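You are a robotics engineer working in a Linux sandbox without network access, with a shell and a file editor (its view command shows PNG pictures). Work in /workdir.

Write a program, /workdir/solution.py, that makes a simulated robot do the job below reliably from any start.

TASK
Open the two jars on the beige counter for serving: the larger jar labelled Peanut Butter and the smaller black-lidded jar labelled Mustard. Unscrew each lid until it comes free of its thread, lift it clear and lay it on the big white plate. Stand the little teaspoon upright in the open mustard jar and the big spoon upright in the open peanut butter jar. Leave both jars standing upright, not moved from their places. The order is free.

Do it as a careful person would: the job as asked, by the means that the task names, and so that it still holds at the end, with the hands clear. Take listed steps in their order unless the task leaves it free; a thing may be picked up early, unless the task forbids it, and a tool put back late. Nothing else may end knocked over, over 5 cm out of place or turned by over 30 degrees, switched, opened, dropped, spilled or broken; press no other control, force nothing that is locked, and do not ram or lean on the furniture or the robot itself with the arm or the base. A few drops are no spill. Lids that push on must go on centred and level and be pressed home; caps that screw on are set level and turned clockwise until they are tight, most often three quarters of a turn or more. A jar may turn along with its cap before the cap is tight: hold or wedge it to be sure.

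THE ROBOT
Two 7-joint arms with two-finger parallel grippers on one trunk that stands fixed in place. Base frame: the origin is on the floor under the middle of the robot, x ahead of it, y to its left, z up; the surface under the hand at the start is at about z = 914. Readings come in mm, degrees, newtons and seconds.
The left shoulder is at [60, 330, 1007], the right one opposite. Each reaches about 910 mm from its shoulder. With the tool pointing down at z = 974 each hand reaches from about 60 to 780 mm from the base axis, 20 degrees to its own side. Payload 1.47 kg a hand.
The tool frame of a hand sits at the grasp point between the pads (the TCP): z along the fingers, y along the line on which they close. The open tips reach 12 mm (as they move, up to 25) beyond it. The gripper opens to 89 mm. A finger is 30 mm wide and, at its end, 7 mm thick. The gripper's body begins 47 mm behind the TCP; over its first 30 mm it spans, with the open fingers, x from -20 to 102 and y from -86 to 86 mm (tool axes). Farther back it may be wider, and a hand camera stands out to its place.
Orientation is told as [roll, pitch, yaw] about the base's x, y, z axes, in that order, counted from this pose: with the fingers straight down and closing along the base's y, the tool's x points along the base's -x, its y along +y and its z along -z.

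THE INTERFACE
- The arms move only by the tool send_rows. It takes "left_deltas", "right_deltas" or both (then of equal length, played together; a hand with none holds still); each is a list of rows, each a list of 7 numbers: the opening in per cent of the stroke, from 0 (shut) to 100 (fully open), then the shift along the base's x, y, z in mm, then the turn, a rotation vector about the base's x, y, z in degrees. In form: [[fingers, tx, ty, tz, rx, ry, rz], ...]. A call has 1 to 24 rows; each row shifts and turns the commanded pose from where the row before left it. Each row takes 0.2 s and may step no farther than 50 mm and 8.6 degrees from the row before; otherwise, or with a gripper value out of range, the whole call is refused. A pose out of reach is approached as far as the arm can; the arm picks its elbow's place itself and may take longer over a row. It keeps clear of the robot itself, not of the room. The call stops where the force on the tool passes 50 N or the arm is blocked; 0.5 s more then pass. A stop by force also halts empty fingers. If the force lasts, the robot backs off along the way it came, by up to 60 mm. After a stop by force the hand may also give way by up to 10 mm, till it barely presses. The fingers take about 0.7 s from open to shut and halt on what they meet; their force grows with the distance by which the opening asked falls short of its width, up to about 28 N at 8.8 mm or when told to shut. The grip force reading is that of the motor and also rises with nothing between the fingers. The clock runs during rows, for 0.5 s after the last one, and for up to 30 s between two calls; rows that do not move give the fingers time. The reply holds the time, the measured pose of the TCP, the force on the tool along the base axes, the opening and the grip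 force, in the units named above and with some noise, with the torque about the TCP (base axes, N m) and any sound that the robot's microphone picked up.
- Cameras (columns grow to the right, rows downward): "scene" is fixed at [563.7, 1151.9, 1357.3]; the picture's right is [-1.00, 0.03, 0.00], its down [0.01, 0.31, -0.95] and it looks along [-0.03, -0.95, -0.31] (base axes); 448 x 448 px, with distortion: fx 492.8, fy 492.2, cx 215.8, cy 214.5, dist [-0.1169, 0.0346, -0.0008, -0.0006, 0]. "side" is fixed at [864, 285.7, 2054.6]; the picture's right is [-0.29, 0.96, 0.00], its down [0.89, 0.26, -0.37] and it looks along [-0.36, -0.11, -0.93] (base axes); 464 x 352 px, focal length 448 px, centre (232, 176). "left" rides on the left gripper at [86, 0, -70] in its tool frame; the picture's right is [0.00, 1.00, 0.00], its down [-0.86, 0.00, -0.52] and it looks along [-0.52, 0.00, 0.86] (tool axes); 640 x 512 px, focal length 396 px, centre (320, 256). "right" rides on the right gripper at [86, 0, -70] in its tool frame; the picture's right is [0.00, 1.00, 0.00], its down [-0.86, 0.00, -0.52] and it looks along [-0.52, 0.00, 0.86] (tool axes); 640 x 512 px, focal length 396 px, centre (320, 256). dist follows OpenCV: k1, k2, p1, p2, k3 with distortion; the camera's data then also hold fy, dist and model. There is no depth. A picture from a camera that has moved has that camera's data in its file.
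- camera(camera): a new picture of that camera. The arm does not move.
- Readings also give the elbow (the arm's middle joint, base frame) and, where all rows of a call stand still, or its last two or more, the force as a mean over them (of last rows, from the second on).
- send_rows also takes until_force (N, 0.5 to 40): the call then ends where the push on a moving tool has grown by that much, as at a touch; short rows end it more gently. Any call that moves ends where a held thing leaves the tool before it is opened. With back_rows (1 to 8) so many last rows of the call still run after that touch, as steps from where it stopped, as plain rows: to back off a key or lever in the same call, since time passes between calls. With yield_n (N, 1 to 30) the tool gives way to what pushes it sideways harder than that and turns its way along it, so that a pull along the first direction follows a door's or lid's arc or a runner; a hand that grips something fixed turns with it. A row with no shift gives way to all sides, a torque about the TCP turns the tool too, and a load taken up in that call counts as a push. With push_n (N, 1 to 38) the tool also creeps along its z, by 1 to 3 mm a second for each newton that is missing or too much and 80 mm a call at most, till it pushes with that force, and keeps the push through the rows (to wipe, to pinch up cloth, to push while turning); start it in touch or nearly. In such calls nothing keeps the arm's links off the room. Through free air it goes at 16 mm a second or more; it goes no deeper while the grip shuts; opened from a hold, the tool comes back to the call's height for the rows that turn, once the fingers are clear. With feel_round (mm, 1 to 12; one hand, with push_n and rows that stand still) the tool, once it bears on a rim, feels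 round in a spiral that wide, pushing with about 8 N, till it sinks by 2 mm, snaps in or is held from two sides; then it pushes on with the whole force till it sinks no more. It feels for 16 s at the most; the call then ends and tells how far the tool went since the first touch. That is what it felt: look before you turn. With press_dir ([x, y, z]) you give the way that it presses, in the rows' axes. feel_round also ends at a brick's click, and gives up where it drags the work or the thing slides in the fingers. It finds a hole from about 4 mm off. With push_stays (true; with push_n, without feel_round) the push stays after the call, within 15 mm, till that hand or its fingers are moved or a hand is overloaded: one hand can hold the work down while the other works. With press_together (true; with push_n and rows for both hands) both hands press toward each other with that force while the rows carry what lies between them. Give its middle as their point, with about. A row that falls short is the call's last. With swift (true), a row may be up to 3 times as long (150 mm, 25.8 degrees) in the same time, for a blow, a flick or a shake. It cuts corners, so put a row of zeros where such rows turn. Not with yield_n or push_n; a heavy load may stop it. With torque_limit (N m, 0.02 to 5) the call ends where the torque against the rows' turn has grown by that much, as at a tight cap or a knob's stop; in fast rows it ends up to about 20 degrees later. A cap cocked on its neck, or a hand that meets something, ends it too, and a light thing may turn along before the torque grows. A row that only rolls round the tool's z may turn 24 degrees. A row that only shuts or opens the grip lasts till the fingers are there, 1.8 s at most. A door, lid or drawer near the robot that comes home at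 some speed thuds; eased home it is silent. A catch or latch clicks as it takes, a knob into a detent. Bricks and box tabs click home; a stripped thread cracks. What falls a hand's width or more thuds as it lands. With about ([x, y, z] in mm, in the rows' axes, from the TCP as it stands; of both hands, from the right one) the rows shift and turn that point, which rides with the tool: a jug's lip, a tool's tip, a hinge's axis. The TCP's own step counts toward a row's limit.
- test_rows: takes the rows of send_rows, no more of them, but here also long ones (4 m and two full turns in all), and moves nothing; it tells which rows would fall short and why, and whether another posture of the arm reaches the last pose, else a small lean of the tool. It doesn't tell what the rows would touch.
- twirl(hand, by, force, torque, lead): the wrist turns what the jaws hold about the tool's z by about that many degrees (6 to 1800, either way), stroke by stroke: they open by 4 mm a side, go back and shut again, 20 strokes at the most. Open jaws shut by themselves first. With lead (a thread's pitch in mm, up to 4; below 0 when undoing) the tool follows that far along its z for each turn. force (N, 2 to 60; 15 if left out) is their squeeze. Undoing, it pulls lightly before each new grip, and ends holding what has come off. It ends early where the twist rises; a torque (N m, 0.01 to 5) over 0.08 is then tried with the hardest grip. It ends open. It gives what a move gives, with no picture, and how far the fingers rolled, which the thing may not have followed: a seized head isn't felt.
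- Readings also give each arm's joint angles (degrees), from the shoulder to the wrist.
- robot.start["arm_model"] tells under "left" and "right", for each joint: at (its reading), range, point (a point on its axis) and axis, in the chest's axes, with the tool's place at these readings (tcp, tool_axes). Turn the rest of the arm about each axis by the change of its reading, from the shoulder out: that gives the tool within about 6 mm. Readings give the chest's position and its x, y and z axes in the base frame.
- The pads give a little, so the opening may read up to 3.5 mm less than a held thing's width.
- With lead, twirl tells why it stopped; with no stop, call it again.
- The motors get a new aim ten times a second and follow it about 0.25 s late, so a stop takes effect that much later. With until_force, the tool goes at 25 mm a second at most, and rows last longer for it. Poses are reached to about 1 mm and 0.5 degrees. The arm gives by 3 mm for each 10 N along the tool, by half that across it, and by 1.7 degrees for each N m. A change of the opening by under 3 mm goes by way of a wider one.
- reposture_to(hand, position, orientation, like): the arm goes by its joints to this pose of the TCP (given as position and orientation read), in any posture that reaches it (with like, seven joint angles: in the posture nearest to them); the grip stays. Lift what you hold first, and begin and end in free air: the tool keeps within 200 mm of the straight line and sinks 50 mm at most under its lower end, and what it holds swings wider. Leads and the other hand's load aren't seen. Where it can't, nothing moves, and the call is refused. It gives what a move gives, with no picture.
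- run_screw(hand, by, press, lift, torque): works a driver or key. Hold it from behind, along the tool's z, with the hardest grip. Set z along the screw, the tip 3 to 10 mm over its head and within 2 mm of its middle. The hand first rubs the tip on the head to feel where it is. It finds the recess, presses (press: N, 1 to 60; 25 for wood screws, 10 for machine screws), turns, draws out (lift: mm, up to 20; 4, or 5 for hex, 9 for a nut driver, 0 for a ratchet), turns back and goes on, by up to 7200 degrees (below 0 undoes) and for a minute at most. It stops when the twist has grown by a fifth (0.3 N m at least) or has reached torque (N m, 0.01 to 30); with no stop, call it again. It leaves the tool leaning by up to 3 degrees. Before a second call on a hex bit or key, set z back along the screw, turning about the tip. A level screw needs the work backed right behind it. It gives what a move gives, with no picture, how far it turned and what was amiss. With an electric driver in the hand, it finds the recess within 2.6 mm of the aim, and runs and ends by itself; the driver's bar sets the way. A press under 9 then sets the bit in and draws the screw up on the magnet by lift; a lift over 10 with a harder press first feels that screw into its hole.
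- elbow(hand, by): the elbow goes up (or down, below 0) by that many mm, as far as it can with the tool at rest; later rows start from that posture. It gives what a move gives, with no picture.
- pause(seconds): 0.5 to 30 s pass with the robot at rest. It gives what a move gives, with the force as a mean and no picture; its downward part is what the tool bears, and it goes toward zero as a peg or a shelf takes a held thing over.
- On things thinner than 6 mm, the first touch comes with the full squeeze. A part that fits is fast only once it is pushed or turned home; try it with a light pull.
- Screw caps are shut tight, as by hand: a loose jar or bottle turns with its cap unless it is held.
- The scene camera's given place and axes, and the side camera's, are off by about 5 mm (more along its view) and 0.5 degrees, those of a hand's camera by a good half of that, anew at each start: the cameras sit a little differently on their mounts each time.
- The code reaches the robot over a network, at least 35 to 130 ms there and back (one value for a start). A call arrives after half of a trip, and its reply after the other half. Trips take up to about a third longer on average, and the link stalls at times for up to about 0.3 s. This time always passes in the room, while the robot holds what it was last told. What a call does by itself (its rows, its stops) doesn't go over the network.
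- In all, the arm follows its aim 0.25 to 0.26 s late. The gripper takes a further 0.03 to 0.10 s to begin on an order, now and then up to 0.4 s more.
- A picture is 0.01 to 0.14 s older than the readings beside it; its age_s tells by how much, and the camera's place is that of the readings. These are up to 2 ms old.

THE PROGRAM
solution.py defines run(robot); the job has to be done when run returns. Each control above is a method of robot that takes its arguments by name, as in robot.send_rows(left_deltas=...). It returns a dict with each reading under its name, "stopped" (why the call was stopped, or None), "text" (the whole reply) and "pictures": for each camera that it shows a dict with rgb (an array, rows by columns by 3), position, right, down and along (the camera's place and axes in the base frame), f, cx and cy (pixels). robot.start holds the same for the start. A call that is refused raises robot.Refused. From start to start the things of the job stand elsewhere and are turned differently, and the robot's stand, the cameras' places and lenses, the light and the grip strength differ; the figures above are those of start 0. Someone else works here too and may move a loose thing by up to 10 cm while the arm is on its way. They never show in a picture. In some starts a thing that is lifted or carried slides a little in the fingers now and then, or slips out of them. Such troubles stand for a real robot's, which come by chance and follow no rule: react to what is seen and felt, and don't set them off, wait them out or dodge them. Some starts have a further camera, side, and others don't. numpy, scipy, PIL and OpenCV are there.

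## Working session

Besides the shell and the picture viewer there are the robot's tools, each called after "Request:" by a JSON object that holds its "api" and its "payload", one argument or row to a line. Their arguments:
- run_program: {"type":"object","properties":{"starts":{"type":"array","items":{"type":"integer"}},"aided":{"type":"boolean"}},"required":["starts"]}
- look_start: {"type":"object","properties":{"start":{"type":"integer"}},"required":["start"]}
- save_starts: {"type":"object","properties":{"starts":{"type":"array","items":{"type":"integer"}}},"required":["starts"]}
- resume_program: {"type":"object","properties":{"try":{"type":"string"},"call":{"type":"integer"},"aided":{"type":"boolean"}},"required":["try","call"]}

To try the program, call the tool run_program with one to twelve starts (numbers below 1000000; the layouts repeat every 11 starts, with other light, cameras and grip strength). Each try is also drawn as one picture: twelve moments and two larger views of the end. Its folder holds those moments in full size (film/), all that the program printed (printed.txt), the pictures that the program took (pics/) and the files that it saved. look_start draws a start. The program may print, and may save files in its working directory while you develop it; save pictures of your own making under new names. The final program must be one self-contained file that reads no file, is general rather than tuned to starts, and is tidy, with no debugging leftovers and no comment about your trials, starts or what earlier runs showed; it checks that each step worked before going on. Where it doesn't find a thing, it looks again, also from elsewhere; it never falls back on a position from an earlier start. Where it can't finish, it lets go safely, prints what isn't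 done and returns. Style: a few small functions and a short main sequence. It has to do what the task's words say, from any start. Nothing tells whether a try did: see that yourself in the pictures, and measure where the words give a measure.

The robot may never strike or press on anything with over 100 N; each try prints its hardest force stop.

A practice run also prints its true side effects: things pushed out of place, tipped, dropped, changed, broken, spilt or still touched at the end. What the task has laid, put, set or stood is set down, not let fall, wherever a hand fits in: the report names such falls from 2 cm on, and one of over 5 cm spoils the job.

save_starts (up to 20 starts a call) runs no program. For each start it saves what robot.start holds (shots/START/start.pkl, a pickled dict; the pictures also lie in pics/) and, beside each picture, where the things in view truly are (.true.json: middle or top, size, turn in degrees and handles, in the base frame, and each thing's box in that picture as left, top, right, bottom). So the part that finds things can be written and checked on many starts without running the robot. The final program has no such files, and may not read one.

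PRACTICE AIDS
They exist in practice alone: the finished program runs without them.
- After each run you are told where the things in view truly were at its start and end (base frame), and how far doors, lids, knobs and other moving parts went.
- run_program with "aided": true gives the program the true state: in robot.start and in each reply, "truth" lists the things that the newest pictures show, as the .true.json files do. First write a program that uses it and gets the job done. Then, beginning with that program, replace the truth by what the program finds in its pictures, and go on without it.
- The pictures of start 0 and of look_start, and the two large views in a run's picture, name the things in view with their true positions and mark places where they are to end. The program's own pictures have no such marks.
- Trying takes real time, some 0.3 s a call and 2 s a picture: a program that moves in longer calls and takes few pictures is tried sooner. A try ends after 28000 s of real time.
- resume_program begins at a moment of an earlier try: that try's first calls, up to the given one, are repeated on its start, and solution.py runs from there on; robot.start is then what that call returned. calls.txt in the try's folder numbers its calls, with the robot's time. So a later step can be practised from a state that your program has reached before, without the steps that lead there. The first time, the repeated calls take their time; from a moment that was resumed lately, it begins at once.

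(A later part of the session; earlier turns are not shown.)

```bash
cd /workdir; for r in runs/04[3-6]* runs/049*; do echo "== $r"; head -c 2500 $r/printed.txt | cut -c1-200; done
```

```text
== runs/043_start9
   survey 6 plate:0 shake:2 teasp:1 orang:1 musta:0 big s:1 peanu:1 black:0
   near 6 teaspoon err None was off 1
[49] slide_spoon  teaspoon <right [('end', 0, 90), [616.0, -426.0, 0.0, 46.0]] merit -7.3> !! Trouble('the teaspoon is not where it was taken to be')
Trouble: the teaspoon is not where it was taken to be
     now [ 686. -426.    0.   16.] [([685.0, -426.0, 921.0], 16.0, 0)]
   survey 13 plate:0 shake:2 teasp:1 orang:1 musta:1 big s:1 peanu:1 black:1
     gap 12.6 force 27.5 expected 11
[112] slide_spoon big spoon <left [('end', 180, 90), [591.0, 292.0, 0.0, 260.0]] merit -4.7> ->  cpu 0.9 
     now [592. 291.   0. 260.] [([592.0, 293.0, 923.0], -100.0, 0)]
[112] slide_spoon  teaspoon  !! Trouble('there is no way to reach the teaspoon')
Trouble: there is no way to reach the teaspoon
     now [ 686. -426.    0.   16.] [([685.0, -426.0, 921.0], 16.0, 0)]
   survey 21 plate:0 shake:1 teasp:1 orang:1 musta:0 big s:1 peanu:1 black:0
     gap 39.2 force 11.8 expected 39.7
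[175] slide_spoon  big spoon <left [('bowl', 0, 90), [522.0, 292.0, 0.0, 290.0]] merit -5.2> !! Trouble('the left hand met something on its way')
Trouble: the left hand met something on its way
     now False [([535.0, 294.0, 923.0], -75.0, 0)]
   survey 28 plate:2 shake:1 teasp:1 orang:1 musta:1 big s:1 peanu:1 black:1
     gap 7.5 force 0.1 expected 8.6
[239] slide_spoon  teaspoon <right [('end', 0, 60), [616.0, -426.0, 0.0, 46.0]] merit -6.7> !! Trouble('the right hand has no proper hold of the teaspoon')
Trouble: the right hand has no proper hold of the teaspoon
     now [ 685. -427.    0.   16.] [([685.0, -426.0, 921.0], 17.0, 0)]
   survey 35 plate:1 shake:2 teasp:1 orang:1 musta:1 big s:1 peanu:1 black:1
   near 35 big spoon err None was off 1
[294] slide_spoon  big spoon <left [('end', 180, 60), [606.0, 293.0, 0.0, 255.0]] merit -7.0> !! Trouble('the big spoon is not where it was taken to be')
Trouble: the big spoon is not where it was taken to be
     now [536. 293.   0. 285.] [([535.0, 294.0, 923.0], -75.0, 0)]
   survey 42 plate:2 shake:1 teasp:1 orang:1 musta:0 big s:1 peanu:1 black:0
     gap 28.2 force 13.1 expected 29.4
[373] slide_spoon teaspoon <right [('bowl', 0, 60), [616.0, -426.0, 0.0, 47.0]] merit -6.9> ->  cpu 1.1 
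     now [ 616. -428.    0.   46.] [([616.0, -428.0, 921.0], 46.0, 0)]
     gap 39.0 force 14.7 expected 39.7
[395] slide_spoon big spoon <left [('bowl', 180, 60), [605.0, 293.0, 0.0, 255.0]] merit -6.3> ->  cpu 1.0 
     now [606. 294.   0. 254.] [(
== runs/044_start9
   survey 6 shake:1 orang:1 teasp:0 black:1 plate:0 musta:1 big s:2 peanu:1
TEST teaspoon end 0 90 0 6.4
     gap 9.3 force 8.0 expected 8.6 z 939.3
[76] slide_spoon teaspoon <right [('end', 0, 90), [615.0, -426.0, 0.0, 46.0]] merit -7.4> ->  cpu 1.5 
     now [ 615. -425.    0.   46.] [([615.0, -425.0, 921.0], 46.0, 0)]
TEST teaspoon end 0 75 0 6.4
     not felt
     gap 5.9 force 0.6 expected 8.6 z 942.5
   near 9 teaspoon err None was off 71
[100] slide_spoon  teaspoon <right [('end', 0, 75), [545.0, -425.0, 0.0, 76.0]] merit -2.2> !! Trouble('the teaspoon is not where it was taken to be')
Trouble: the teaspoon is not where it was taken to be
     now [ 545. -425.    0.   76.] [([616.0, -425.0, 921.0], 46.0, 5)]
   survey 16 shake:2 orang:1 teasp:0 black:0 plate:0 musta:0 big s:1 peanu:1
TEST teaspoon end 180 105 0 6.4
     not felt
     gap 5.3 force 0.1 expected 8.6 z 943.3
   near 17 teaspoon err None was off 73
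[184] slide_spoon  teaspoon <right [('end', 180, 105), [546.0, -425.0, 0.0, 76.0]] merit -2.7> !! Trouble('the teaspoon is not where it was taken to be')
Trouble: the teaspoon is not where it was taken to be
     now [ 546. -425.    0.   76.] [([619.0, -428.0, 921.0], 38.0, 0)]
   survey 24 shake:2 orang:2 teasp:1 black:1 plate:1 musta:1 big s:1 peanu:2
TEST teaspoon end 0 75 0 4
     not felt
     gap 3.3 force 0.1 expected 8.6 z 943.1
   near 25 teaspoon err None was off 67
[264] slide_spoon  teaspoon <right [('end', 0, 75), [550.0, -427.0, 0.0, 69.0]] merit -2.9> !! Trouble('the teaspoon is not where it was taken to be')
Trouble: the teaspoon is not where it was taken to be
     now [ 550. -427.    0.   69.] [([616.0, -423.0, 921.0], 44.0, 5)]
   survey 32 shake:1 orang:2 teasp:1 black:1 plate:2 musta:1 big s:2 peanu:2
TEST teaspoon end 0 60 0 0
   swing off right [-38.   0.  12. 112.  32.  61. -84.] [ 24.  -0. -24.   0.  -0.  -0.   0.]
     not felt
     gap 0.1 force 22.0 expected 8.6 z 943.0
   near 33 teaspoon err None was off 72
[339] slide_spoon  teaspoon <right [('end', 0, 60), [547.0, -422.0, 0.0, 73.0]] merit -2.6> !! Trouble('the teaspoon is not where it was taken to be')
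Trouble: the teaspoon is not where it was taken to be
     now [ 547. -422.    0.   73.] [([619.0, -420.0, 921.0], 42.0, 13)]
   survey 40 shake:2 orang:1 teasp:1 black:1 plate:0 musta:1 big s:2 peanu:1
TEST teaspoon end 180 120 0 0
   swing off right [-29.   1.   6.  96.  30.  71. -73.] [ 16.   0. -17.  -0.   0.   0.  -0.]
     not felt
     gap 0.0 force 23.2 
== runs/045_start9
   survey 6 shake:2 peanu:1 musta:1 plate:1 teasp:1 orang:1 black:1 big s:1
TEST teaspoon -0.42 90 0 90
    touch at 3.7 [-0.22  0.01  0.42] then None [-0.2  0.9  3.7] z 3.4 asked [ 20. -67.]
     [([685.0, -426.0, 921.0], 16.0, 2)] -> [([703.0, -489.0, 921.0], 21.0, 0)]
TEST big spoon -0.42 90 0 90
    touch at 3.8 [-0.1   0.26  0.44] then None [ 2.2 -2.2  4.3] z 3.4 asked [-54.  45.]
     [([522.0, 292.0, 923.0], -129.0, 1)] -> [([489.0, 324.0, 923.0], -109.0, 0)]
TEST teaspoon -0.42 60 0 180
    touch at 3.0 [-0.04  0.3   0.86] then None [1.2 0.6 4.3] z 2.6 asked [-65. -25.]
     [([703.0, -490.0, 921.0], 21.0, 2)] -> [([640.0, -514.0, 921.0], 20.0, 0)]
TEST big spoon -0.42 60 0 180
    touch at 2.9 [0.1  0.21 0.58] then None [-0.2 -2.2  2.9] z 2.7 asked [23. 66.]
     [([488.0, 325.0, 923.0], -109.0, 3)] -> [([511.0, 390.0, 923.0], -108.0, 4)]
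TEST teaspoon -0.42 60 90 90
    touch at 2.9 [ 0.26 -0.03  0.39] then None [ 0.7 -1.5  4.2] z 2.8 asked [-25.  65.]
     [([640.0, -514.0, 921.0], 20.0, 3)] -> [([615.0, -451.0, 921.0], 19.0, 0)]
TEST big spoon -0.42 60 90 90
    touch at 2.7 [ 0.1  -0.21  0.74] then None [-2.   0.8  4.5] z 2.4 asked [ 66. -23.]
     [([512.0, 390.0, 923.0], -108.0, 0)] -> [([551.0, 382.0, 923.0], -128.0, 0)]
TEST teaspoon -0.42 45 45 135
    touch at 2.8 [ 0.   -0.04  0.51] then None [ 0.6 -0.4  3.8] z 2.6 asked [-63.  31.]
     [([615.0, -451.0, 921.0], 19.0, 0)] -> [([555.0, -423.0, 921.0], 18.0, 0)]
TEST big spoon -0.42 45 45 135
    touch at 2.9 [ 0.15 -0.19  0.66] then None [ 0.2 -2.2  4.7] z 2.5 asked [-9. 69.]
     [([551.0, 382.0, 923.0], -128.0, 0)] -> [([547.0, 448.0, 923.0], -124.0, 4)]
TEST teaspoon -0.42 75 0 0
    touch at 2.8 [ 0.23 -0.13  0.79] then None [-0.9 -0.9  3.9] z 2.6 asked [67. 21.]
     [([555.0, -423.0, 921.0], 18.0, 3)] -> [([623.0, -402.0, 921.0], 17.0, 5)]
TEST big spoon -0.42 75 0 0
    touch at 2.9 [0.01 0.19 0.44] then None [0.7 1.3 2.7] z 2.5 asked [-40. -58.]
     [([547.0, 448.0, 923.0], -124.0, 2)] -> [([508.0, 391.0, 923.0], -124.0, 4)]
TEST teaspoon 0.31 90 0 90
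    touch at 7.9 [ 0.08 -0.26  0.05] then None [-0.4  1.5  4.3] z 6.6 asked [ 20. -67.]
     [([622.0, -402.0, 921.0], 17.0, 4)] -> [([640.0, -465.0, 921.0], 16.0, 18)]
TEST big spoon 0.31 90 0 90
    touch at 8.7 [0.   0.11 0.02] then None [-0.8 -0.3  3.6] z 6.0 asked [ 58. -40.]
     [([509.0, 391.0, 923.0], -124.0, 1)] -> [([561.0, 360.0, 923.0], -121.0, 14)]
TEST teaspoon 0.31 60 0 0
    touch at 4.8 [ 0.16 -0.06  0.45] then N
== runs/046_start3
   REFUSED left
   survey 6 teasp:1 big s:2 peanu:2 musta:1 shake:1 plate:2 black:1 orang:2
[32] plan_unscrewing mustard jar -> <left [300, 35] merit -52.4><right [100, 16] merit -16.6> cpu 5.3 
[161] put_down left [838.0, 198.0, 6.0, 30.0] ->  cpu 0.3 z 1037.5 gap 88.5
[161] plan_unscrewing peanut butter jar -> <left [105, 105] merit -18.8><right [110, 10] merit -9.3> cpu 4.8 
   REFUSED left
   REFUSED left
[274] put_down left [764.0, 185.0, 6.0, 180.0] ->  cpu 0.4 z 1032.2 gap 87.1
Trouble: there is no way to crowd
CROWDED [ 418. -319.    0.   36.] [ 641. -175.    0.    0.]
   survey 22 teasp:1 big s:2 peanu:3 musta:2 shake:1 plate:2 black:2 orang:1
[368] slide_spoon teaspoon <left [503.0, -135.0, 0.0, 35.0] merit -10.1> ->  cpu 1.1 
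   near 24 teaspoon err [2.2 1.4 0.  0.4] was off 0
[392] pick_up  <right [504.0, -141.0, 0.0, 36.0] merit -7.5> hold teaspoon !! Trouble('the right hand has no proper hold of the teaspoon')
Trouble: the right hand has no proper hold of the teaspoon
   survey 31 teasp:1 big s:2 peanu:3 musta:2 shake:1 plate:2 black:3 orang:2
[470] slide_spoon teaspoon <right [514.0, -87.0, 0.0, 38.0] merit -2.2> ->  cpu 0.8 
[496] pick_up <right [508.0, -95.0, 0.0, 39.0] merit -12.9> hold teaspoon ->  cpu 0.9 
[500] stand_spoon  mustard jar right !! Trouble('the right arm was stopped: stopped (right hand): the held thing left the tool; the commanded pose is now the measured one')
Trouble: the right arm was stopped: stopped (right hand): the held thing left the tool; the commanded pose is now the measured one
   survey 40 teasp:1 big s:2 peanu:3 musta:2 shake:1 plate:2 black:2 orang:1
   near 41 teaspoon err [-5.6 -2.5  0.  -0.5] was off 1
[578] pick_up <right [480.0, -152.0, 0.0, 20.0] merit -13.0> hold teaspoon ->  cpu 0.5 
   REFUSED right
[613] stand_spoon mustard jar right ->  cpu 4.3 z 1056.5 gap 88.8
   near 45 big spoon err None was off 45
[649] slide_spoon  big spoon <left [540.0, 349.0, 0.0, 11.0] merit -1.5> !! Trouble('the big spoon is not where it was taken to be')
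Trouble: the big spoon is not where it was taken to be
CROWDED [540. 349.   0.  11.] [549. 302.   0.   0.]
   survey 52 orang:2 big s:2 musta:1 shake:1 plate:2 black:3 peanu:3
[724] pick_up <left [520.0, 390.0, 0.0, 40.0] merit -12.7><left [510, 480, 0.0, 40.0] merit -7.2> hold big spoon ->  cpu 0.6 
[734] put_down left [510.0, 480.0, 0.0, 40.0] ->  cpu 0.4 z 1033.7 gap 88.3
[734] shift_spoon peanut butter jar ->  cpu 2.9 
[757] pick_up <left [510.0, 480.0, 0.0, 41.0]
== runs/046_start4
   survey 6 plate:1 big s:1 orang:1 shake:1 peanu:1 musta:1 teasp:1 black:1
[27] plan_unscrewing mustard jar -> <left [255, 45] merit -35.6><right [70, 24] merit -14.0> cpu 6.4 
[146] put_down left [897.0, 280.0, 6.0, 345.0] ->  cpu 0.3 z 1037.9 gap 88.7
[146] plan_unscrewing peanut butter jar -> <left [285, 45] merit -50.6><right [110, 24] merit -26.6> cpu 4.0 
[250] put_down left [847.0, 226.0, 6.0, 30.0] ->  cpu 0.3 z 1034.0 gap 87.3
   near 16 teaspoon err None was off 136
[293] slide_spoon  teaspoon <right [524.0, 62.0, 0.0, 12.0] merit 2.3> !! Trouble('the teaspoon is not where it was taken to be')
Trouble: the teaspoon is not where it was taken to be
CROWDED [524.  62.   0.  12.] [530. 103.   0.   0.]
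   survey 23 plate:1 big s:1 orang:2 shake:1 peanu:1 musta:1 teasp:1 black:1
   STOP right stopped in row 3 (right hand): the held thing left the tool; the commanded pose is now the measured one [588.2 -40.9 954.1]
[365] pick_up  <right [620.0, -35.0, 0.0, 13.0] merit -2.3> hold teaspoon !! Trouble('the right hand did not get through: stopped in row 3 (right hand): the held thing left the tool; the commanded pos
Trouble: the right hand did not get through: stopped in row 3 (right hand): the held thing left the tool; the commanded pose is now the measured one
   survey 31 plate:1 big s:1 orang:2 shake:1 peanu:1 musta:1 teasp:1 black:0
[443] pick_up <left [608.0, -14.0, 0.0, 31.0] merit -2.6> hold teaspoon ->  cpu 0.4 
[469] stand_spoon mustard jar left ->  cpu 1.1 z 1055.3 gap 88.7
Trouble: there is no way to crowd
CROWDED [521. 456.   0. 270.] [565. 267.   0.   0.]
   survey 42 plate:1 big s:1 orang:2 shake:1 peanu:1 musta:1 black:0
[549] pick_up <left [520.0, 456.0, 0.0, 270.0] merit -1.4> hold big spoon ->  cpu 0.5 
[577] stand_spoon peanut butter jar left ->  cpu 1.5 z 1079.7 gap 88.5
   survey 51 plate:0 shake:1 orang:2 peanu:0 musta:1 black:1
The job is done.
== runs/046_start6
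   survey 6 teasp:3 shake:2 orang:1 musta:1 plate:1 big s:0 black:1 peanu:1
[30] plan_unscrewing mustard jar -> <left [285, 60] merit -27.2><right [110, 16] merit -16.8> cpu 5.4 
[154] put_down left [729.0, 45.0, 6.0, 330.0] ->  cpu 0.3 z 1039.3 gap 88.4
[154] plan_unscrewing peanut butter jar -> <left [15, 105] merit -19.5><right [10, 10] merit -11.9> cpu 5.5 
[271] put_down left [706.0, 115.0, 6.0, 105.0] ->  cpu 0.3 z 1031.5 gap 87.3
   near 16 teaspoon err None was off 229
[310] slide_spoon  teaspoon <right [488.0, -145.0, 0.0, 77.0] merit -5.3> !! Trouble('the teaspoon is not where it was taken to be')
Trouble: the teaspoon is not where it was taken to be
CROWDED [ 488. -145.    0.   77.] [ 454. -122.    0.    0.]
   survey 23 teasp:4 shake:2 orang:0 musta:2 plate:1 big s:0 black:2 peanu:1
[384] pick_up <right [710.0, -212.0, 0.0, 78.0] merit -1.8> hold teaspoon ->  cpu 0.5 
[410] stand_spoon mustard jar right ->  cpu 1.2 z 1057.1 gap 88.6
   near 28 big spoon err None was off 27
[449] slide_spoon  big spoon <left [526.0, 239.0, 0.0, 342.0] merit 3.5> !! Trouble('the big spoon is not where it was taken to be')
Trouble: the big spoon is not where it was taken to be
CROWDED [526. 239.   0. 342.] [511. 193.   0.   0.]
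   survey 35 shake:2 orang:1 musta:2 plate:1 big s:1 black:2 peanu:0
[522] pick_up  <left [530.0, 264.0, 0.0, -1.0] merit -26.3><left [570, 300, 0.0, -46.0] merit -7.0> hold big spoon !! Trouble('the left hand has no proper hold of the big spoon')
[522] shift_spoon  peanut butter jar  !! Trouble('the left hand has no proper hold of the big spoon')
Trouble: the left hand has no proper hold of the big spoon
   survey 43 shake:0 orang:1 musta:1 plate:1 big s:1 black:1 peanu:1
[592] pick_up <left [531.0, 263.0, 0.0, 12.0] merit -26.1><left [570, 300, 0.0, -33.0] merit -6.7> hold big spoon ->  cpu 0.5 
[604] put_down left [570.0, 300.0, 0.0, -33.0] ->  cpu 0.3 z 1032.0 gap 88.9
[604] shift_spoon peanut butter jar ->  cpu 2.9 
[626] pick_up <left [570.0, 301.0, 0.0, -30.0] merit -1.9> hold big spoon ->  cpu 0.4 
[655] stand_spoon peanut butter jar left ->  cpu 2.1 z 1080.2 gap 88.9
   survey 55 shake:2 orang:0 musta:2 plate:1 black:2 peanu:0
The job is done.
== runs/049_start202
   survey 6 plate:1 teasp:2 big s:1 orang:1 peanu:1 shake:3 black:1 musta:1
[73] pick_up <left [574.0, -99.0, 0.0, 12.0] merit -2.2> hold teaspoon ->  cpu 0.7 
   HELD 7 above 90 teaspoon centre [-33.6   0.5  18.2] droop 0 gap 8.9 18.2
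   HELD 8 stage0 90 teaspoon centre [-33.8   0.3  18.4] droop 2 gap 8.9 18.2
   HELD 9 stage3 90 teaspoon centre [-34.1   0.1  18.5] droop -2 gap 8.9 17.9
[100] put_down left [570.0, 0.0, 0.0, 180.0] ->  cpu 0.4 z 1029.0 gap 88.9
[100] set_aside left ->  cpu 1.0 z 1029.0 gap 88.9
Trouble: there is no way to take
   survey 17 plate:1 teasp:1 big s:1 orang:1 peanu:1 shake:1 black:2 musta:2
[161] pick_up <left [521.0, 457.0, 0.0, 270.0] merit -1.2> hold big spoon ->  cpu 0.4 
   HELD 18 above 90 spoon centre [-33.5   0.9  15.8] droop -2 gap 11.1 27.5
   HELD 19 stage0 90 spoon centre [-33.7  -0.1  16.7] droop 0 gap 11.1 27.8
   HELD 20 stage3 90 spoon centre [-32.7   0.   13.5] droop -5 gap 11.1 27.7
[188] put_down left [510.0, -120.0, 0.0, 225.0] ->  cpu 0.4 z 1027.4 gap 88.2
[188] set_aside left ->  cpu 1.3 z 1027.4 gap 88.2
[202] pick_up <left [509.0, -119.0, 0.0, 225.0] merit -1.1> hold big spoon ->  cpu 0.6 
   HELD 23 above 102 spoon centre [-33.1   0.7  26.7] droop 12 gap 11.1 27.7
   HELD 24 stage0 102 spoon centre [-33.3   0.5  23.5] droop 7 gap 11.1 27.5
   HELD 25 stage3 102 spoon centre [-33.1   0.5  14.7] droop -3 gap 11.1 27.9
[227] put_down left [510.0, -120.0, 0.0, 225.0] ->  cpu 0.4 z 1032.1 gap 88.4
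[227] set_aside left ->  cpu 1.2 z 1032.1 gap 88.4
== runs/049_start204
   REFUSED left
   REFUSED right
   survey 6 shake:1 teasp:1 orang:1 peanu:1 big s:1 plate:1 musta:1 black:1
[71] pick_up <right [708.0, -307.0, 0.0, 76.0] merit -1.5> hold teaspoon ->  cpu 0.5 
   HELD 7 above 90 teaspoon centre [-33.2   0.3  18. ] droop -3 gap 8.6 7.5
   HELD 8 stage0 90 teaspoon centre [-32.9  -0.3  18.6] droop -1 gap 8.6 7.2
   HELD 9 stage3 90 teaspoon centre [-33.1   0.   17.9] droop -0 gap 8.6 7.5
[95] put_down right [570.0, -60.0, 0.0, 90.0] ->  cpu 0.4 z 1028.5 gap 88.9
[95] set_aside right ->  cpu 1.7 z 1028.5 gap 88.9
[111] pick_up <right [570.0, -61.0, 0.0, 90.0] merit -0.7> hold teaspoon ->  cpu 0.5 
   HELD 12 above 102 teaspoon centre [-33.2   0.3  28.6] droop 12 gap 8.6 7.1
   HELD 13 stage0 102 teaspoon centre [-32.3  -0.   28.8] droop 10 gap 8.6 7.0
   HELD 14 stage3 102 teaspoon centre [-32.9   0.4  28.4] droop 11 gap 8.6 7.3
[136] put_down right [570.0, -60.0, 0.0, 90.0] ->  cpu 0.4 z 1031.7 gap 88.7
[136] set_aside right ->  cpu 1.5 z 1031.7 gap 88.7
[154] pick_up <left [555.0, 310.0, 0.0, 342.0] merit -4.3> hold big spoon ->  cpu 0.4 
   HELD 17 above 90 spoon centre [-32.7   0.1  16.6] droop 0 gap 10.8 27.9
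   HELD 18 stage0 90 spoon centre [-33.1  -0.3  16.3] droop 0 gap 10.8 28.2
   HELD 19 stage3 90 spoon centre [-33.1  -0.1  14.3] droop -3 gap 10.8 27.5
[186] put_down left [450.0, 0.0, 0.0, 225.0] ->  cpu 0.3 z 1029.2 gap 88.4
[186] set_aside left ->  cpu 1.3 z 1029.2 gap 88.4
   near 21 big spoon err [ -2.1  -2.5   0.  359.6] was off 2
[210] pick_up <right [450.0, -1.0, 0.0, 225.0] merit -1.4> hold big spoon ->  cpu 0.7 
   HELD 22 above 102 spoon centre [-33.    0.4  26.4] droop 12 gap 10.9 28.0
   to jar <right [345, 1] merit -31.7> [ 66.  32.   7.  75. -94.  89. 107.] [ 68.  35.  11.  80. -88.  91. 115.]
   HELD 23 stage0 102 spoon centre [-32.7   0.4  25.9] droop 11 gap 10.9 27.6
   HELD 24 stage3 102 spoon centre [-32.6   0.4  25.9] droop 11 gap 10.9 27.7
   near 25 big spoon err [ -1.6  -2.5   0.  359.6] was off 2
[238] put_down right [450.0, 0.0, 0.0, 225.0] ->  cpu 0.4 z 1031.6 gap 89.0
[238] set_aside right ->  cpu 1.5 z 1031.6 gap 89.0
== runs/049_start207
   REFUSED right
   survey 6 musta:1 black:1 teasp:0 big s:1 peanu:1 plate:1 orang:1 shake:0
[68] pick_up <right [685.0, -426.0, 0.0, 17.0] merit -2.0> hold teaspoon ->  cpu 0.5 
   HELD 7 above 90 teaspoon centre [-11.9   2.  107.8] droop 0 gap 5.4 0.1
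Trouble: the right arm was stopped: stopped (right hand): the held thing left the tool; the commanded pose is now the measured one
   survey 14 musta:1 black:1 teasp:1 big s:1 peanu:1 plate:1 orang:1 shake:1
   STOP right stopped in row 1 (right hand): the held thing left the tool; the commanded pose is now the measured one [ 628.7 -441.3  946.7]
[138] pick_up  <right [664.0, -429.0, 0.0, 15.0] merit -1.8> hold teaspoon !! Trouble('the right hand has no proper hold of the teaspoon')
Trouble: the right hand has no proper hold of the teaspoon
   survey 21 musta:2 black:2 teasp:1 big s:1 peanu:1 plate:2 orang:1 shake:1
[195] pick_up <left [523.0, 293.0, 0.0, 231.0] merit -1.0> hold big spoon ->  cpu 0.5 
   HELD 22 above 90 spoon centre [-30.   -0.3 105.7] droop -0 gap 0.1 22.8
Trouble: the left arm was stopped: stopped (left hand): the held thing left the tool; the commanded pose is now the measured one
   survey 29 musta:2 black:2 teasp:1 big s:1 peanu:1 plate:2 orang:1 shake:1
[266] pick_up <left [524.0, 297.0, 0.0, 231.0] merit -1.1> hold big spoon ->  cpu 0.5 
   HELD 30 above 102 spoon centre [-35.8   0.5  27.2] droop 12 gap 10.7 28.1
   HELD 31 stage0 102 spoon centre [-36.5   0.2  24.4] droop 9 gap 10.7 28.3
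   HELD 32 stage3 102 spoon centre [-35.7   4.4  10.7] droop -8 gap 2.6 25.0
[292] put_down left [570.0, 0.0, 0.0, 225.0] ->  cpu 0.4 z 1031.8 gap 89.1
[292] set_aside left ->  cpu 2.1 z 1031.8 gap 89.1
```

```bash
cd /workdir; for f in dev/e2.py dev/e3.py dev/e4.py dev/e5.py; do echo "=== $f"; cat $f | cut -c1-240; done; ls runs | head -70 | tr '\n' ' '
```

```text
=== dev/e2.py
def run(robot):
    scene=Scene(robot); arm=scene.arms[0]; arm.opening=0
    def show(tag):
        t=[t for t in arm.readings['truth'] if t['name'] in('spoon','peanut butter jar')]
        print(tag,arm.readings['time'],arm.pose[:3,3].round(1),arm.reading('wrist_force'),arm.gap,[(x['centre'],x['tilt'],x['yaw']) for x in t])
    robot.camera(camera='left'); arm.rest()
    aside,lean=PARAM
    jar=PEANUT; place=Place(351.3,-162.6).moved(SIDE,315); az=225; length=189
    from_tip = aim(180, 90).T @ shift(-length / 2-1.5, 0, -0.045 * length) @ handle_hold(jar).grip
    P=lambda h:shift(*place.moved(aside, az)[:2], COUNTER + h) @ aim(az, lean) @ from_tip
    arm.follow([P(10)],speed=15,spin=8); show('low')
    arm.follow([P(-6)],speed=10,until_force=2); show('touch')
    arm.rest(); show('rest')
    arm.grip(arm.gap+6); show('open')
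    for i in range(2): arm.rest(); show('wait')
    arm.grip(arm.gap+14); show('open2')
    arm.follow([shift(z=20)@arm.pose@shift(z=-80)]); show('away')
    for i in range(2): robot.pause(seconds=5); arm.rest(); show('wait')
=== dev/e3.py
def run(robot):
    scene=Scene(robot); scene.survey(); sp=MUSTARD.spoon; rng=np.random.default_rng(int(scene.arms[0].pose[0,3]))
    variants=[(-37,0,0,0),(-37,0,1.2,0),(-37,5.3,1.2,0),(-33,0,0,0),(-33,5.3,1.2,0),(-33,0,1.2,0),(-33,4.5,1.2,-8),(-33,0,1.2,-8)]
    def hold_of(middle,beta):
        g=aim(180,90+beta)@shift(z=-tip_reach(18))
        low=apply(g,np.array([(x,0,tip_reach(18)) for x in(-15,15)]))[:,2].min()
        return Hold(sp,shift(middle,0,-low)@g,8)
    plan=best([p for arm in scene.arms for p in plans_at(arm,hold_of(-35,0),{scene.place(sp):0},scene.posts(sp))],'x'); arm=plan.arm
    scene.go_to(plan); home=scene.place(sp)
    def tr():
        o=robot.camera(camera=arm.side); t=[t for t in o['truth'] if t['name']=='teaspoon']; return t[0] if t else None
    for rep in range(2):
      for v in variants:
        middle,opening,press,beta=v
        t=tr()
        if t is None: print('lost'); return
        pl=Place(t['centre'][0]+rng.normal(0,1.2),t['centre'][1]+rng.normal(0,1.2),0,t['yaw']+rng.normal(0,1.5))
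        h=hold_of(middle,beta); g=pl.frame@h.grip
        arm.opening=26; arm.follow([shift(z=40)@g,shift(z=6)@g]); arm.follow([shift(z=-4)@g],speed=20,until_force=3)
        z0=arm.pose[2,3]-g[2,3]
        if press: arm.follow([shift(z=-press)@arm.commanded])
        g0=arm.grip(opening); F=arm.reading('wrist_force')[2]; ff=arm.reading('finger_force')
        s1=arm.follow([shift(z=130)@g],speed=70); g1=arm.gap
        s2=arm.follow([shift(z=170)@g@turn('y',-40),shift(z=130)@g],speed=150,spin=42); g2=arm.gap
        t2=tr()
        print(v,'from',t['tilt'],'z0 %.1f F %.1f ff %.0f gaps'%(z0,F,ff),g0,g1,g2,'tilt',t2 and t2['tilt'],'z %.1f'%(t2['centre'][2]-arm.pose[2,3]+g[2,3]-COUNTER) if t2 else '',(s1 or s2 or '')[:60],flush=True)
        hg=home.frame@h.grip
        arm.follow([shift(z=20)@hg]); arm.follow([shift(z=-2)@hg],speed=20,until_force=3); arm.grip(30); arm.follow([shift(z=90)@hg]); arm.grip(OPEN)
=== dev/e4.py
def run(robot):
    scene=Scene(robot); scene.survey()
    def hold_of(sp,middle,beta):
        g=aim(180,90+beta)@shift(z=-tip_reach(18))
        low=apply(g,np.array([(x,0,tip_reach(18)) for x in(-15,15)]))[:,2].min()
        return Hold(sp,shift(middle,0,-low)@g,8)
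    for sp,name,h,w in ((MUSTARD.spoon,'teaspoon',hold_of(MUSTARD.spoon,-34,0),8.6),(PEANUT.spoon,'spoon',hold_of(PEANUT.spoon,5,0),0)):
        pl=[p for arm in scene.arms for p in plans_at(arm,h,{scene.place(sp):0},scene.posts(sp))]
        if not pl: print('no plan',name); continue
        plan=best(pl,'x'); arm=plan.arm; scene.go_to(plan)
        def tr():
            o=robot.camera(camera=arm.side); t=[t for t in o['truth'] if t['name']==name]; return t[0] if t else None
        def inhand():
            t=[t for t in arm.readings['truth'] if t['name']==name]
            if not t: return '?'
            t=t[0]; P=np.linalg.inv(arm.pose@np.linalg.inv(h.grip))
            return '%.0f,%.0f,%.0f/%d/%.0f/%.1f'%(*(apply(P,np.array([t['centre']]))[0]-(0,0,.05*sp.length)),t['tilt'],(t['yaw']+math.degrees(math.atan2(P[1,0],P[0,0]))+180)%360-180,arm.gap)
        for rep in range(2):
            t=tr()
            if t is None: print('lost'); break
            pl=Place(*t['centre'][:2],0,t['yaw']); g=pl.frame@h.grip
            if pl.distance(scene.place(sp))>5: print('MOVED',scene.place(sp),pl)
            arm.opening=26; arm.follow([shift(z=40)@g,shift(z=6)@g]); arm.follow([shift(z=-4)@g],speed=20,until_force=3)
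            if w:
                arm.grip(w+4); arm.grip(w-2.2)
            else: arm.grip(0)
            ff=[arm.reading('finger_force')]; arm.rest(); ff.append(arm.reading('finger_force'))
            out=[]
            for P in [shift(z=100)@g]+[shift(-60,0,160)@g@turn('y',0),shift(-20,30,120)@g]*5:
                s=arm.follow([P],speed=60); out.append(inhand())
                if s: break
            ff.append(arm.reading('finger_force'))
            print(name,'from',t['tilt'],'ff',np.round(ff),*[o for i,o in enumerate(out) if i in(0,len(out)-1) or o.split('/')[1:3]!=out[i-1].split('/')[1:3] or max(abs(float(a)-float(b)) for a,b in zip(o.split('/')[0].split(','),out[i-1].sp
            arm.follow([shift(z=25)@g]); arm.follow([shift(z=-2)@g],speed=20,until_force=3); arm.grip(30); arm.follow([shift(z=90)@g]); arm.grip(OPEN)
=== dev/e5.py


# ---- practice only: the spoons alone, the lids taken as laid
def run(robot):
    scene = Scene(robot)
    scene.laid |= {jar.lid for jar in JARS}
    for jar in JARS:
        pursue(scene, work_on_spoon, spoon_is_done, jar)
    print(not_done(scene))
    for jar in JARS:
        scene.standing.discard(jar.spoon)
        attempt(scene, look_into, jar)
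    print(not_done(scene))
_is=is_standing
def is_standing(pictures,jar,place):
    r=_is(pictures,jar,place); print('   standing',len(LOG)-1,jar.name,r); return r
002_start0 003_start0 004_start0 005_start0 006_start0 007_start0 008_start0 009_start0 010_start0 011_start0 012_start0 013_start0 014_start0 015_start0 016_start0 016_start1 016_start4 017_start2 017_start4 018_start2 019_start2 020_start2 021_start10 021_start12 021_start3 021_start4 021_start5 021_start7 022_start12 022_start3 022_start4 022_start7 023_start0 023_start11 023_start13 023_start14 023_start15 023_start17 023_start2 023_start3 023_start4 023_start6 023_start8 023_start9 024_start0 024_start1 024_start10 024_start2 024_start3 024_start4 024_start5 024_start6 024_start7 024_start8 024_start9 025_start5 026_start5 027_start5 028_start5 029_start5 030_start5 031_start5 032_start5 033_start5 034_start5 035_start5 036_start5 037_start5 038_start0 038_start1 
```

```bash
cd /workdir; for r in runs/02[12]_*; do echo "== $r"; head -c 3000 $r/printed.txt | cut -c1-170; done | head -150
```

```text
== runs/021_start10
[17] recover  ->  cpu 0.9 
[17] plan_unscrewing mustard jar -> <right [90, 45] merit -29.4><left [270, 24] merit -14.2> cpu 5.6 
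[100] unscrew mustard jar ->  cpu 6.3 
   lids [([836.0, -57.0, 1020.0], 4), ([486.0, 204.0, 1017.0], 0)]
   MOVED black lid Place(x=np.float64(838.171386705852), y=np.float64(-55.8412423171161), height=6, heading=30) Place(x=837.0, y=-60.0, height=6, heading=0.0)
[113] put_down right [838.0, -56.0, 6.0, 30.0] ->  cpu 0.1 z 1037.9 gap 88.6
[113] lay_lid right ->  cpu 0.4 z 1037.9 gap 88.6
[113] plan_unscrewing peanut butter jar -> <right [75, 60] merit -19.8><left [260, 10] merit -9.4> cpu 4.8 
[193] unscrew peanut butter jar ->  cpu 5.3 
   lids [([772.0, -14.0, 1020.0], 1)]
   MOVED plate Place(x=807.0, y=-20.0, height=0.0, heading=0.0) Place(x=808.0, y=-23.0, height=0.0, heading=0.0)
[205] put_down right [772.0, -17.0, 6.0, 0.0] ->  cpu 0.1 z 1033.9 gap 86.3
[205] lay_lid right ->  cpu 0.4 z 1033.9 gap 86.3
[220] pick_up <right [732.0, -381.0, 0.0, 168.0] merit -8.6><right [630.0, -360.0, 0.0, 168.0] merit -5.8> hold teaspoon ->  cpu 0.2 
[231] put_down right [630.0, -360.0, 0.0, 168.0] ->  cpu 0.1 z 1031.5 gap 88.7
[231] shift_spoon mustard jar ->  cpu 1.8 
[244] pick_up <right [630.0, -360.0, 0.0, 168.0] merit -1.1> hold teaspoon ->  cpu 0.2 
   in hand off [-0.1  0.1  0.6] tilt 90
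   stands [([376.0, -161.0, 985.0], 99)]
[270] stand_spoon mustard jar right ->  cpu 0.9 z 1058.6 gap 88.7
[287] pick_up <left [640.0, 327.0, 0.0, 54.0] merit -5.7> hold big spoon ->  cpu 0.2 
   in hand off [ 0.4 -0.2  0.6] tilt 90
   stands [([499.0, 179.0, 1011.0], 82)]
[313] stand_spoon peanut butter jar left ->  cpu 0.6 z 1079.7 gap 88.8
== runs/021_start12
[17] recover  ->  cpu 0.9 
[17] plan_unscrewing mustard jar -> <left [285, 60] merit -26.4><right [100, 16] merit -16.6> cpu 6.8 
[104] unscrew mustard jar ->  cpu 7.2 
   lids [([686.0, -17.0, 1017.0], 0), ([651.0, 298.0, 1017.0], 0)]
[115] put_down left [686.0, -17.0, 6.0, 330.0] ->  cpu 0.1 z 1037.8 gap 88.3
[115] lay_lid left ->  cpu 0.4 z 1037.8 gap 88.3
[115] plan_unscrewing peanut butter jar -> <left [75, 105] merit -29.5><right [70, 16] merit -14.3> cpu 5.1 
[203] unscrew peanut butter jar ->  cpu 5.8 
   lids [([685.0, 65.0, 1019.0], 0)]
[220] put_down left [685.0, 66.0, 6.0, 105.0] ->  cpu 0.1 z 1034.2 gap 87.4
[220] lay_lid left ->  cpu 0.5 z 1034.2 gap 87.4
[236] pick_up <right [565.0, -275.0, 0.0, 46.0] merit -2.7> hold teaspoon ->  cpu 0.2 
   in hand off [0.3 3.1 4.9] tilt 100
   stands [([414.0, -212.0, 985.0], 103)]
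[264] stand_spoon mustard jar right ->  cpu 1.0 z 1057.3 gap 88.7
[283] pick_up  <left [801.0, 497.0, 0.0, -90.0] merit -19.1><left [695.0, 480.0, 0.0, -45.0] merit -10.3> hold big spoon !! Trouble('the left hand has no proper hold of t
[283] shift_spoon  peanut butter jar  !! Trouble('the left hand has no proper hold of the big spoon')
Trouble: the left hand has no proper hold of the big spoon.
[301] recover  ->  cpu 0.6 
[318] pick_up <left [703.0, 510.0, 0.0, -79.0] merit -9.1><left [630.0, 480.0, 0.0, -79.0] merit -5.2> hold big spoon ->  cpu 0.1 
[328] put_down left [630.0, 480.0, 0.0, -79.0] ->  cpu 0.1 z 1030.1 gap 88.7
[328] shift_spoon peanut butter jar ->  cpu 0.9 
[342] pick_up <left [629.0, 481.0, 0.0, -78.0] merit -0.8> hold big spoon ->  cpu 0.1 
   REFUSED left [-17.  12.  -6.  91.   4.  40.  28.] [  6.  -5.   1. 138.  11. -43.  -8.] it found no way there; nothing moved
   in hand off [-0.5 -0.1  0.3] tilt 91
   stands [([679.0, 297.0, 1011.0], 82)]
[372] stand_spoon peanut butter jar left ->  cpu 0.7 z 1081.7 gap 88.8
== runs/021_start3
[19] recover  ->  cpu 0.9 
[19] plan_unscrewing mustard jar -> <left [300, 45] merit -38.2><right [100, 16] merit -16.4> cpu 4.5 
[120] unscrew mustard jar ->  cpu 5.0 
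   lids [([838.0, 200.0, 1018.0], 0), ([547.0, 302.0, 1017.0], 0)]
[132] put_down left [840.0, 199.0, 6.0, 315.0] ->  cpu 0.1 z 1039.8 gap 88.7
[132] lay_lid left ->  cpu 0.4 z 1039.8 gap 88.7
[132] plan_unscrewing peanut butter jar -> <left [90, 105] merit -17.3><right [100, 10] merit -9.3> cpu 4.8 
[217] unscrew  peanut butter jar !! Trouble('the left hand met something on its way')
Trouble: the left hand met something on its way.
[234] recover  ->  cpu 0.9 
[234] plan_unscrewing peanut butter jar -> <left [30, 105] merit -18.0><right [20, 10] merit -10.1> cpu 4.4 
   MOVED orange lid Place(x=551.0, y=300.0, height=93, heading=0.0) Place(x=553.0, y=297.0, height=93, heading=0.0)
[290] unscrew peanut butter jar ->  cpu 6.3 
   lids [([763.0, 187.0, 1026.0], 14)]
[312] put_down left [762.0, 187.0, 6.0, 195.0] ->  cpu 0.1 z 1033.1 gap 87.0
[312] lay_lid left ->  cpu 0.6 z 1033.1 gap 87.0
[328] pick_up <right [419.0, -318.0, 0.0, 35.0] merit -2.8> hold teaspoon ->  cpu 0.1 
   swing off right [ 11.  -3.   5. 140.   2. -47.  -1.] [113. -54. -77.  -6.  29. -18. -77.]
   in hand off [-0.4  2.5 -0.8] tilt 100
   stands [([653.0, -173.0, 986.0], 98)]
[360] stand_spoon mustard jar right ->  cpu 0.6 z 1058.9 gap 88.9
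   swing off left [-14.   0.   1. 103.  38.  77.   1.] [ 18.   0. -18.  -0.  -0.   0.   0.]
   swing off left [-31.  -1.   4. 108.   0.  73. 163.] [ 26.   0. -25.  -0.  -1.  -0.   0.]
[380] pick_up <left [517.0, 549.0, 0.0, 10.0] merit -5.8> hold big spoon ->  cpu 0.2 
   REFUSED left [ -3.  -5. -23. 122. -35.   6. 104.] [ -4.  -9. -21. 137. -69. -62.  45.] it found no way there; nothing moved
   MOVED peanut butter jar Place(x=553.0, y=297.0, height=0.0, heading=0.0) Place(x=549.0, y=298.0, height=0.0, heading=0.0)
   in hand off [ 0.3 -0.6  0.8] tilt 90
   stands [([574.0, 283.0, 1011.0], 82)]
[410] stand_spoon peanut butter jar left ->  cpu 0.7 z 1081.3 gap 88.7
== runs/021_start4
[17] recover  ->  cpu 0.9 
[17] plan_unscrewing mustard jar -> <left [270, 45] merit -32.2><right [90, 24] merit -14.0> cpu 5.6 
[100] unscrew mustard jar ->  cpu 6.1 
   lids [([900.0, 282.0, 1020.0], 0), ([564.0, 266.0, 1017.0], 0)]
[114] put_down left [900.0, 283.0, 6.0, 15.0] ->  cpu 0.1 z 1036.7 gap 88.9
[114] lay_lid left ->  cpu 0.4 z 1036.7 gap 88.9
[114] plan_unscrewing peanut butter jar -> <left [285, 45] merit -45.1><right [110, 24] merit -25.1> cpu 4.1 
[197] unscrew  peanut butter jar !! Trouble('the right hand met something on its way')
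Trouble: the right hand met something on its way.
[212] recover  ->  cpu 0.9 
   lids [([848.0, 226.0, 1019.0], 0)]
[223] put_down left [846.0, 225.0, 6.0, 30.0] ->  cpu 0.1 z 1034.1 gap 87.3
[223] lay_lid left ->  cpu 0.4 z 1034.1 gap 87.3
[244] pick_up <left [573.0, -97.0, 0.0, 12.0] merit -3.1> hold teaspoon ->  cpu 0.3 
   REFUSED left [  30.   41.   25.   50.  -16.   91. -119.] [  68.  -16.  -17.  135. -106.   73.  122.] it found no way there; nothing moved
   in hand off [ 0.5  0.3 -0.1] tilt 90
   stands [([548.0, 103.0, 985.0], 76)]
[274] stand_spoon mustard jar left ->  cpu 0.5 z 1057.8 gap 88.5
   swing off left [-38.   2.  19. 104.  -1.  74.  71.] [ 22.   0. -22.  -0.   1.   0.  -1.]
[290] pick_up <left [521.0, 456.0, 0.0, -90.0] merit -1.7> hold big spoon ->  cpu 0.7 
   REFUSED left [-11. -26. -13. 126.   2.  22.  13.] [ 19. -20.   2. 151.  30. -45. -22.] it found no way there; nothing moved
   in hand off [-0.8 -0.6  0.7] tilt 90
   stands [([595.0, 266.0, 1011.0], 80)]
[317] stand_spoon peanut butter jar left ->  cpu 0.7 z 1080.4 gap 88.4
   swing off left [ -9. -54.  32. 160.  35. -10.  -8.] [ 14.  11.  -2. -10.  49. -12. -50.]
== runs/021_start5
[17] recover  ->  cpu 0.9 
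[17] plan_unscrewing mustard jar -> <right [345, 105] merit -26.5><left [340, 16] merit -15.9> cpu 8.3 
   stroke M [-0.28 -0.03 -0.03] F [-0.9  0.4 -0.4] gap 50.3 [('must', -136.0, [454.0, -295.0, 957.0]), ('lid', -16.0, [454.0, -295.0, 998.0])]
[104] unscrew mustard jar ->  cpu 8.9 
   lids [([619.0, 104.0, 1018.0], 0), ([531.0, 279.0, 1017.0], 0)]
[125] put_down right [619.0, 105.0, 6.0, 240.0] ->  cpu 0.1 z 1036.0 gap 89.1
[125] lay_lid right ->  cpu 1.0 z 1036.0 gap 89.1
[125] plan_unscrewing peanut butter jar -> <left [0, 105] merit -16.6><right [350, 10] merit -9.7> cpu 6.9 
   stroke M [-0.47 -0.26 -0.08] F [ 0.6 -1.1  3.4] gap 72.7 [('pean', 26.0, [531.0, 280.0, 969.0]), ('lid', 86.0, [531.0, 279.0, 1018.0])]
[209] unscrew peanut butter jar ->  cpu 7.7 
   lids [([614.0, 24.0, 1021.0], 0)]
[236] put_down left [615.0, 25.0, 6.0, 60.0] ->  cpu 0.1 z 1031.7 gap 87.4
[236] lay_lid left ->  cpu 5.7 z 1031.7 gap 87.4
[253] pick_up <right [618.0, -211.0, 0.0, 37.0] merit -14.3> hold teaspoon ->  cpu 0.2 
[256] stand_spoon  mustard jar right !! Trouble('the right arm was stopped: stopped (right hand): the held thing left the tool; the commanded pose is now the measured one
Trouble: the right arm was stopped: stopped (right hand): the held thing left the tool; the commanded pose is now the measured one.
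[274] recover  ->  cpu 0.6 
Trouble: the teaspoon is not to be seen.
[291] recover  ->  cpu 0.5 
Trouble: the teaspoon is not to be seen.
[306] recover  ->  cpu 0.6 
Trouble: the teaspoon is not to be seen.
[321] recover  ->  cpu 0.6 
Trouble: the teaspoon is not to be seen.
[336] recover  ->  cpu 0.6 
[352] pick_up <left [772.0, 266.0, 0.0, -168.0] merit -12.2><left [630.0, 420.0, 0.0, -168.0] merit -9.1> hold big spoon ->  cpu 0.1 
[363] put_down left [630.0, 420.0, 0.0, -168.0] ->  cpu 0.1 z 1031.6 gap 89.0
[363] shift_spoon peanut butter jar ->  cpu 0.9 
[377] pick_up <left [631.0, 420.0, 0.0, -168.0] merit -1.1> hold big spoon ->  cpu 0.2 
   swing off right [  66.   -2.    0.  119. -110.   39.  122.] [-16.  -0.  16.  -0.   1.  -0.  -0.]
   in hand off [-0.5  0.5  1.4] tilt 90
   stands [([544.0, 254.0, 1011.0], 82)]
[405] stand_spoon peanut butter jar left ->  cpu 0.7 z 1080.3 gap 88.4
== runs/021_start7
[16] recover  ->  cpu 0.9 
[16] plan_unscrewing mustard jar -> <left [300, 60] merit -26.9><right [120, 16] merit -16.6> cpu 6.2 
[97] unscrew mustard jar ->  cpu 6.7 
   lids [([784.0, 163.0, 1017.0], 1), ([399.0, 120.0, 1017.0], 0)]
[111] put_down left [786.0, 164.0, 6.0, 345.0] ->  cpu 0.1 z 1038.3 gap 88.9
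[111] lay_lid left ->  cpu 0.5 z 1038.3 gap 88.9
```

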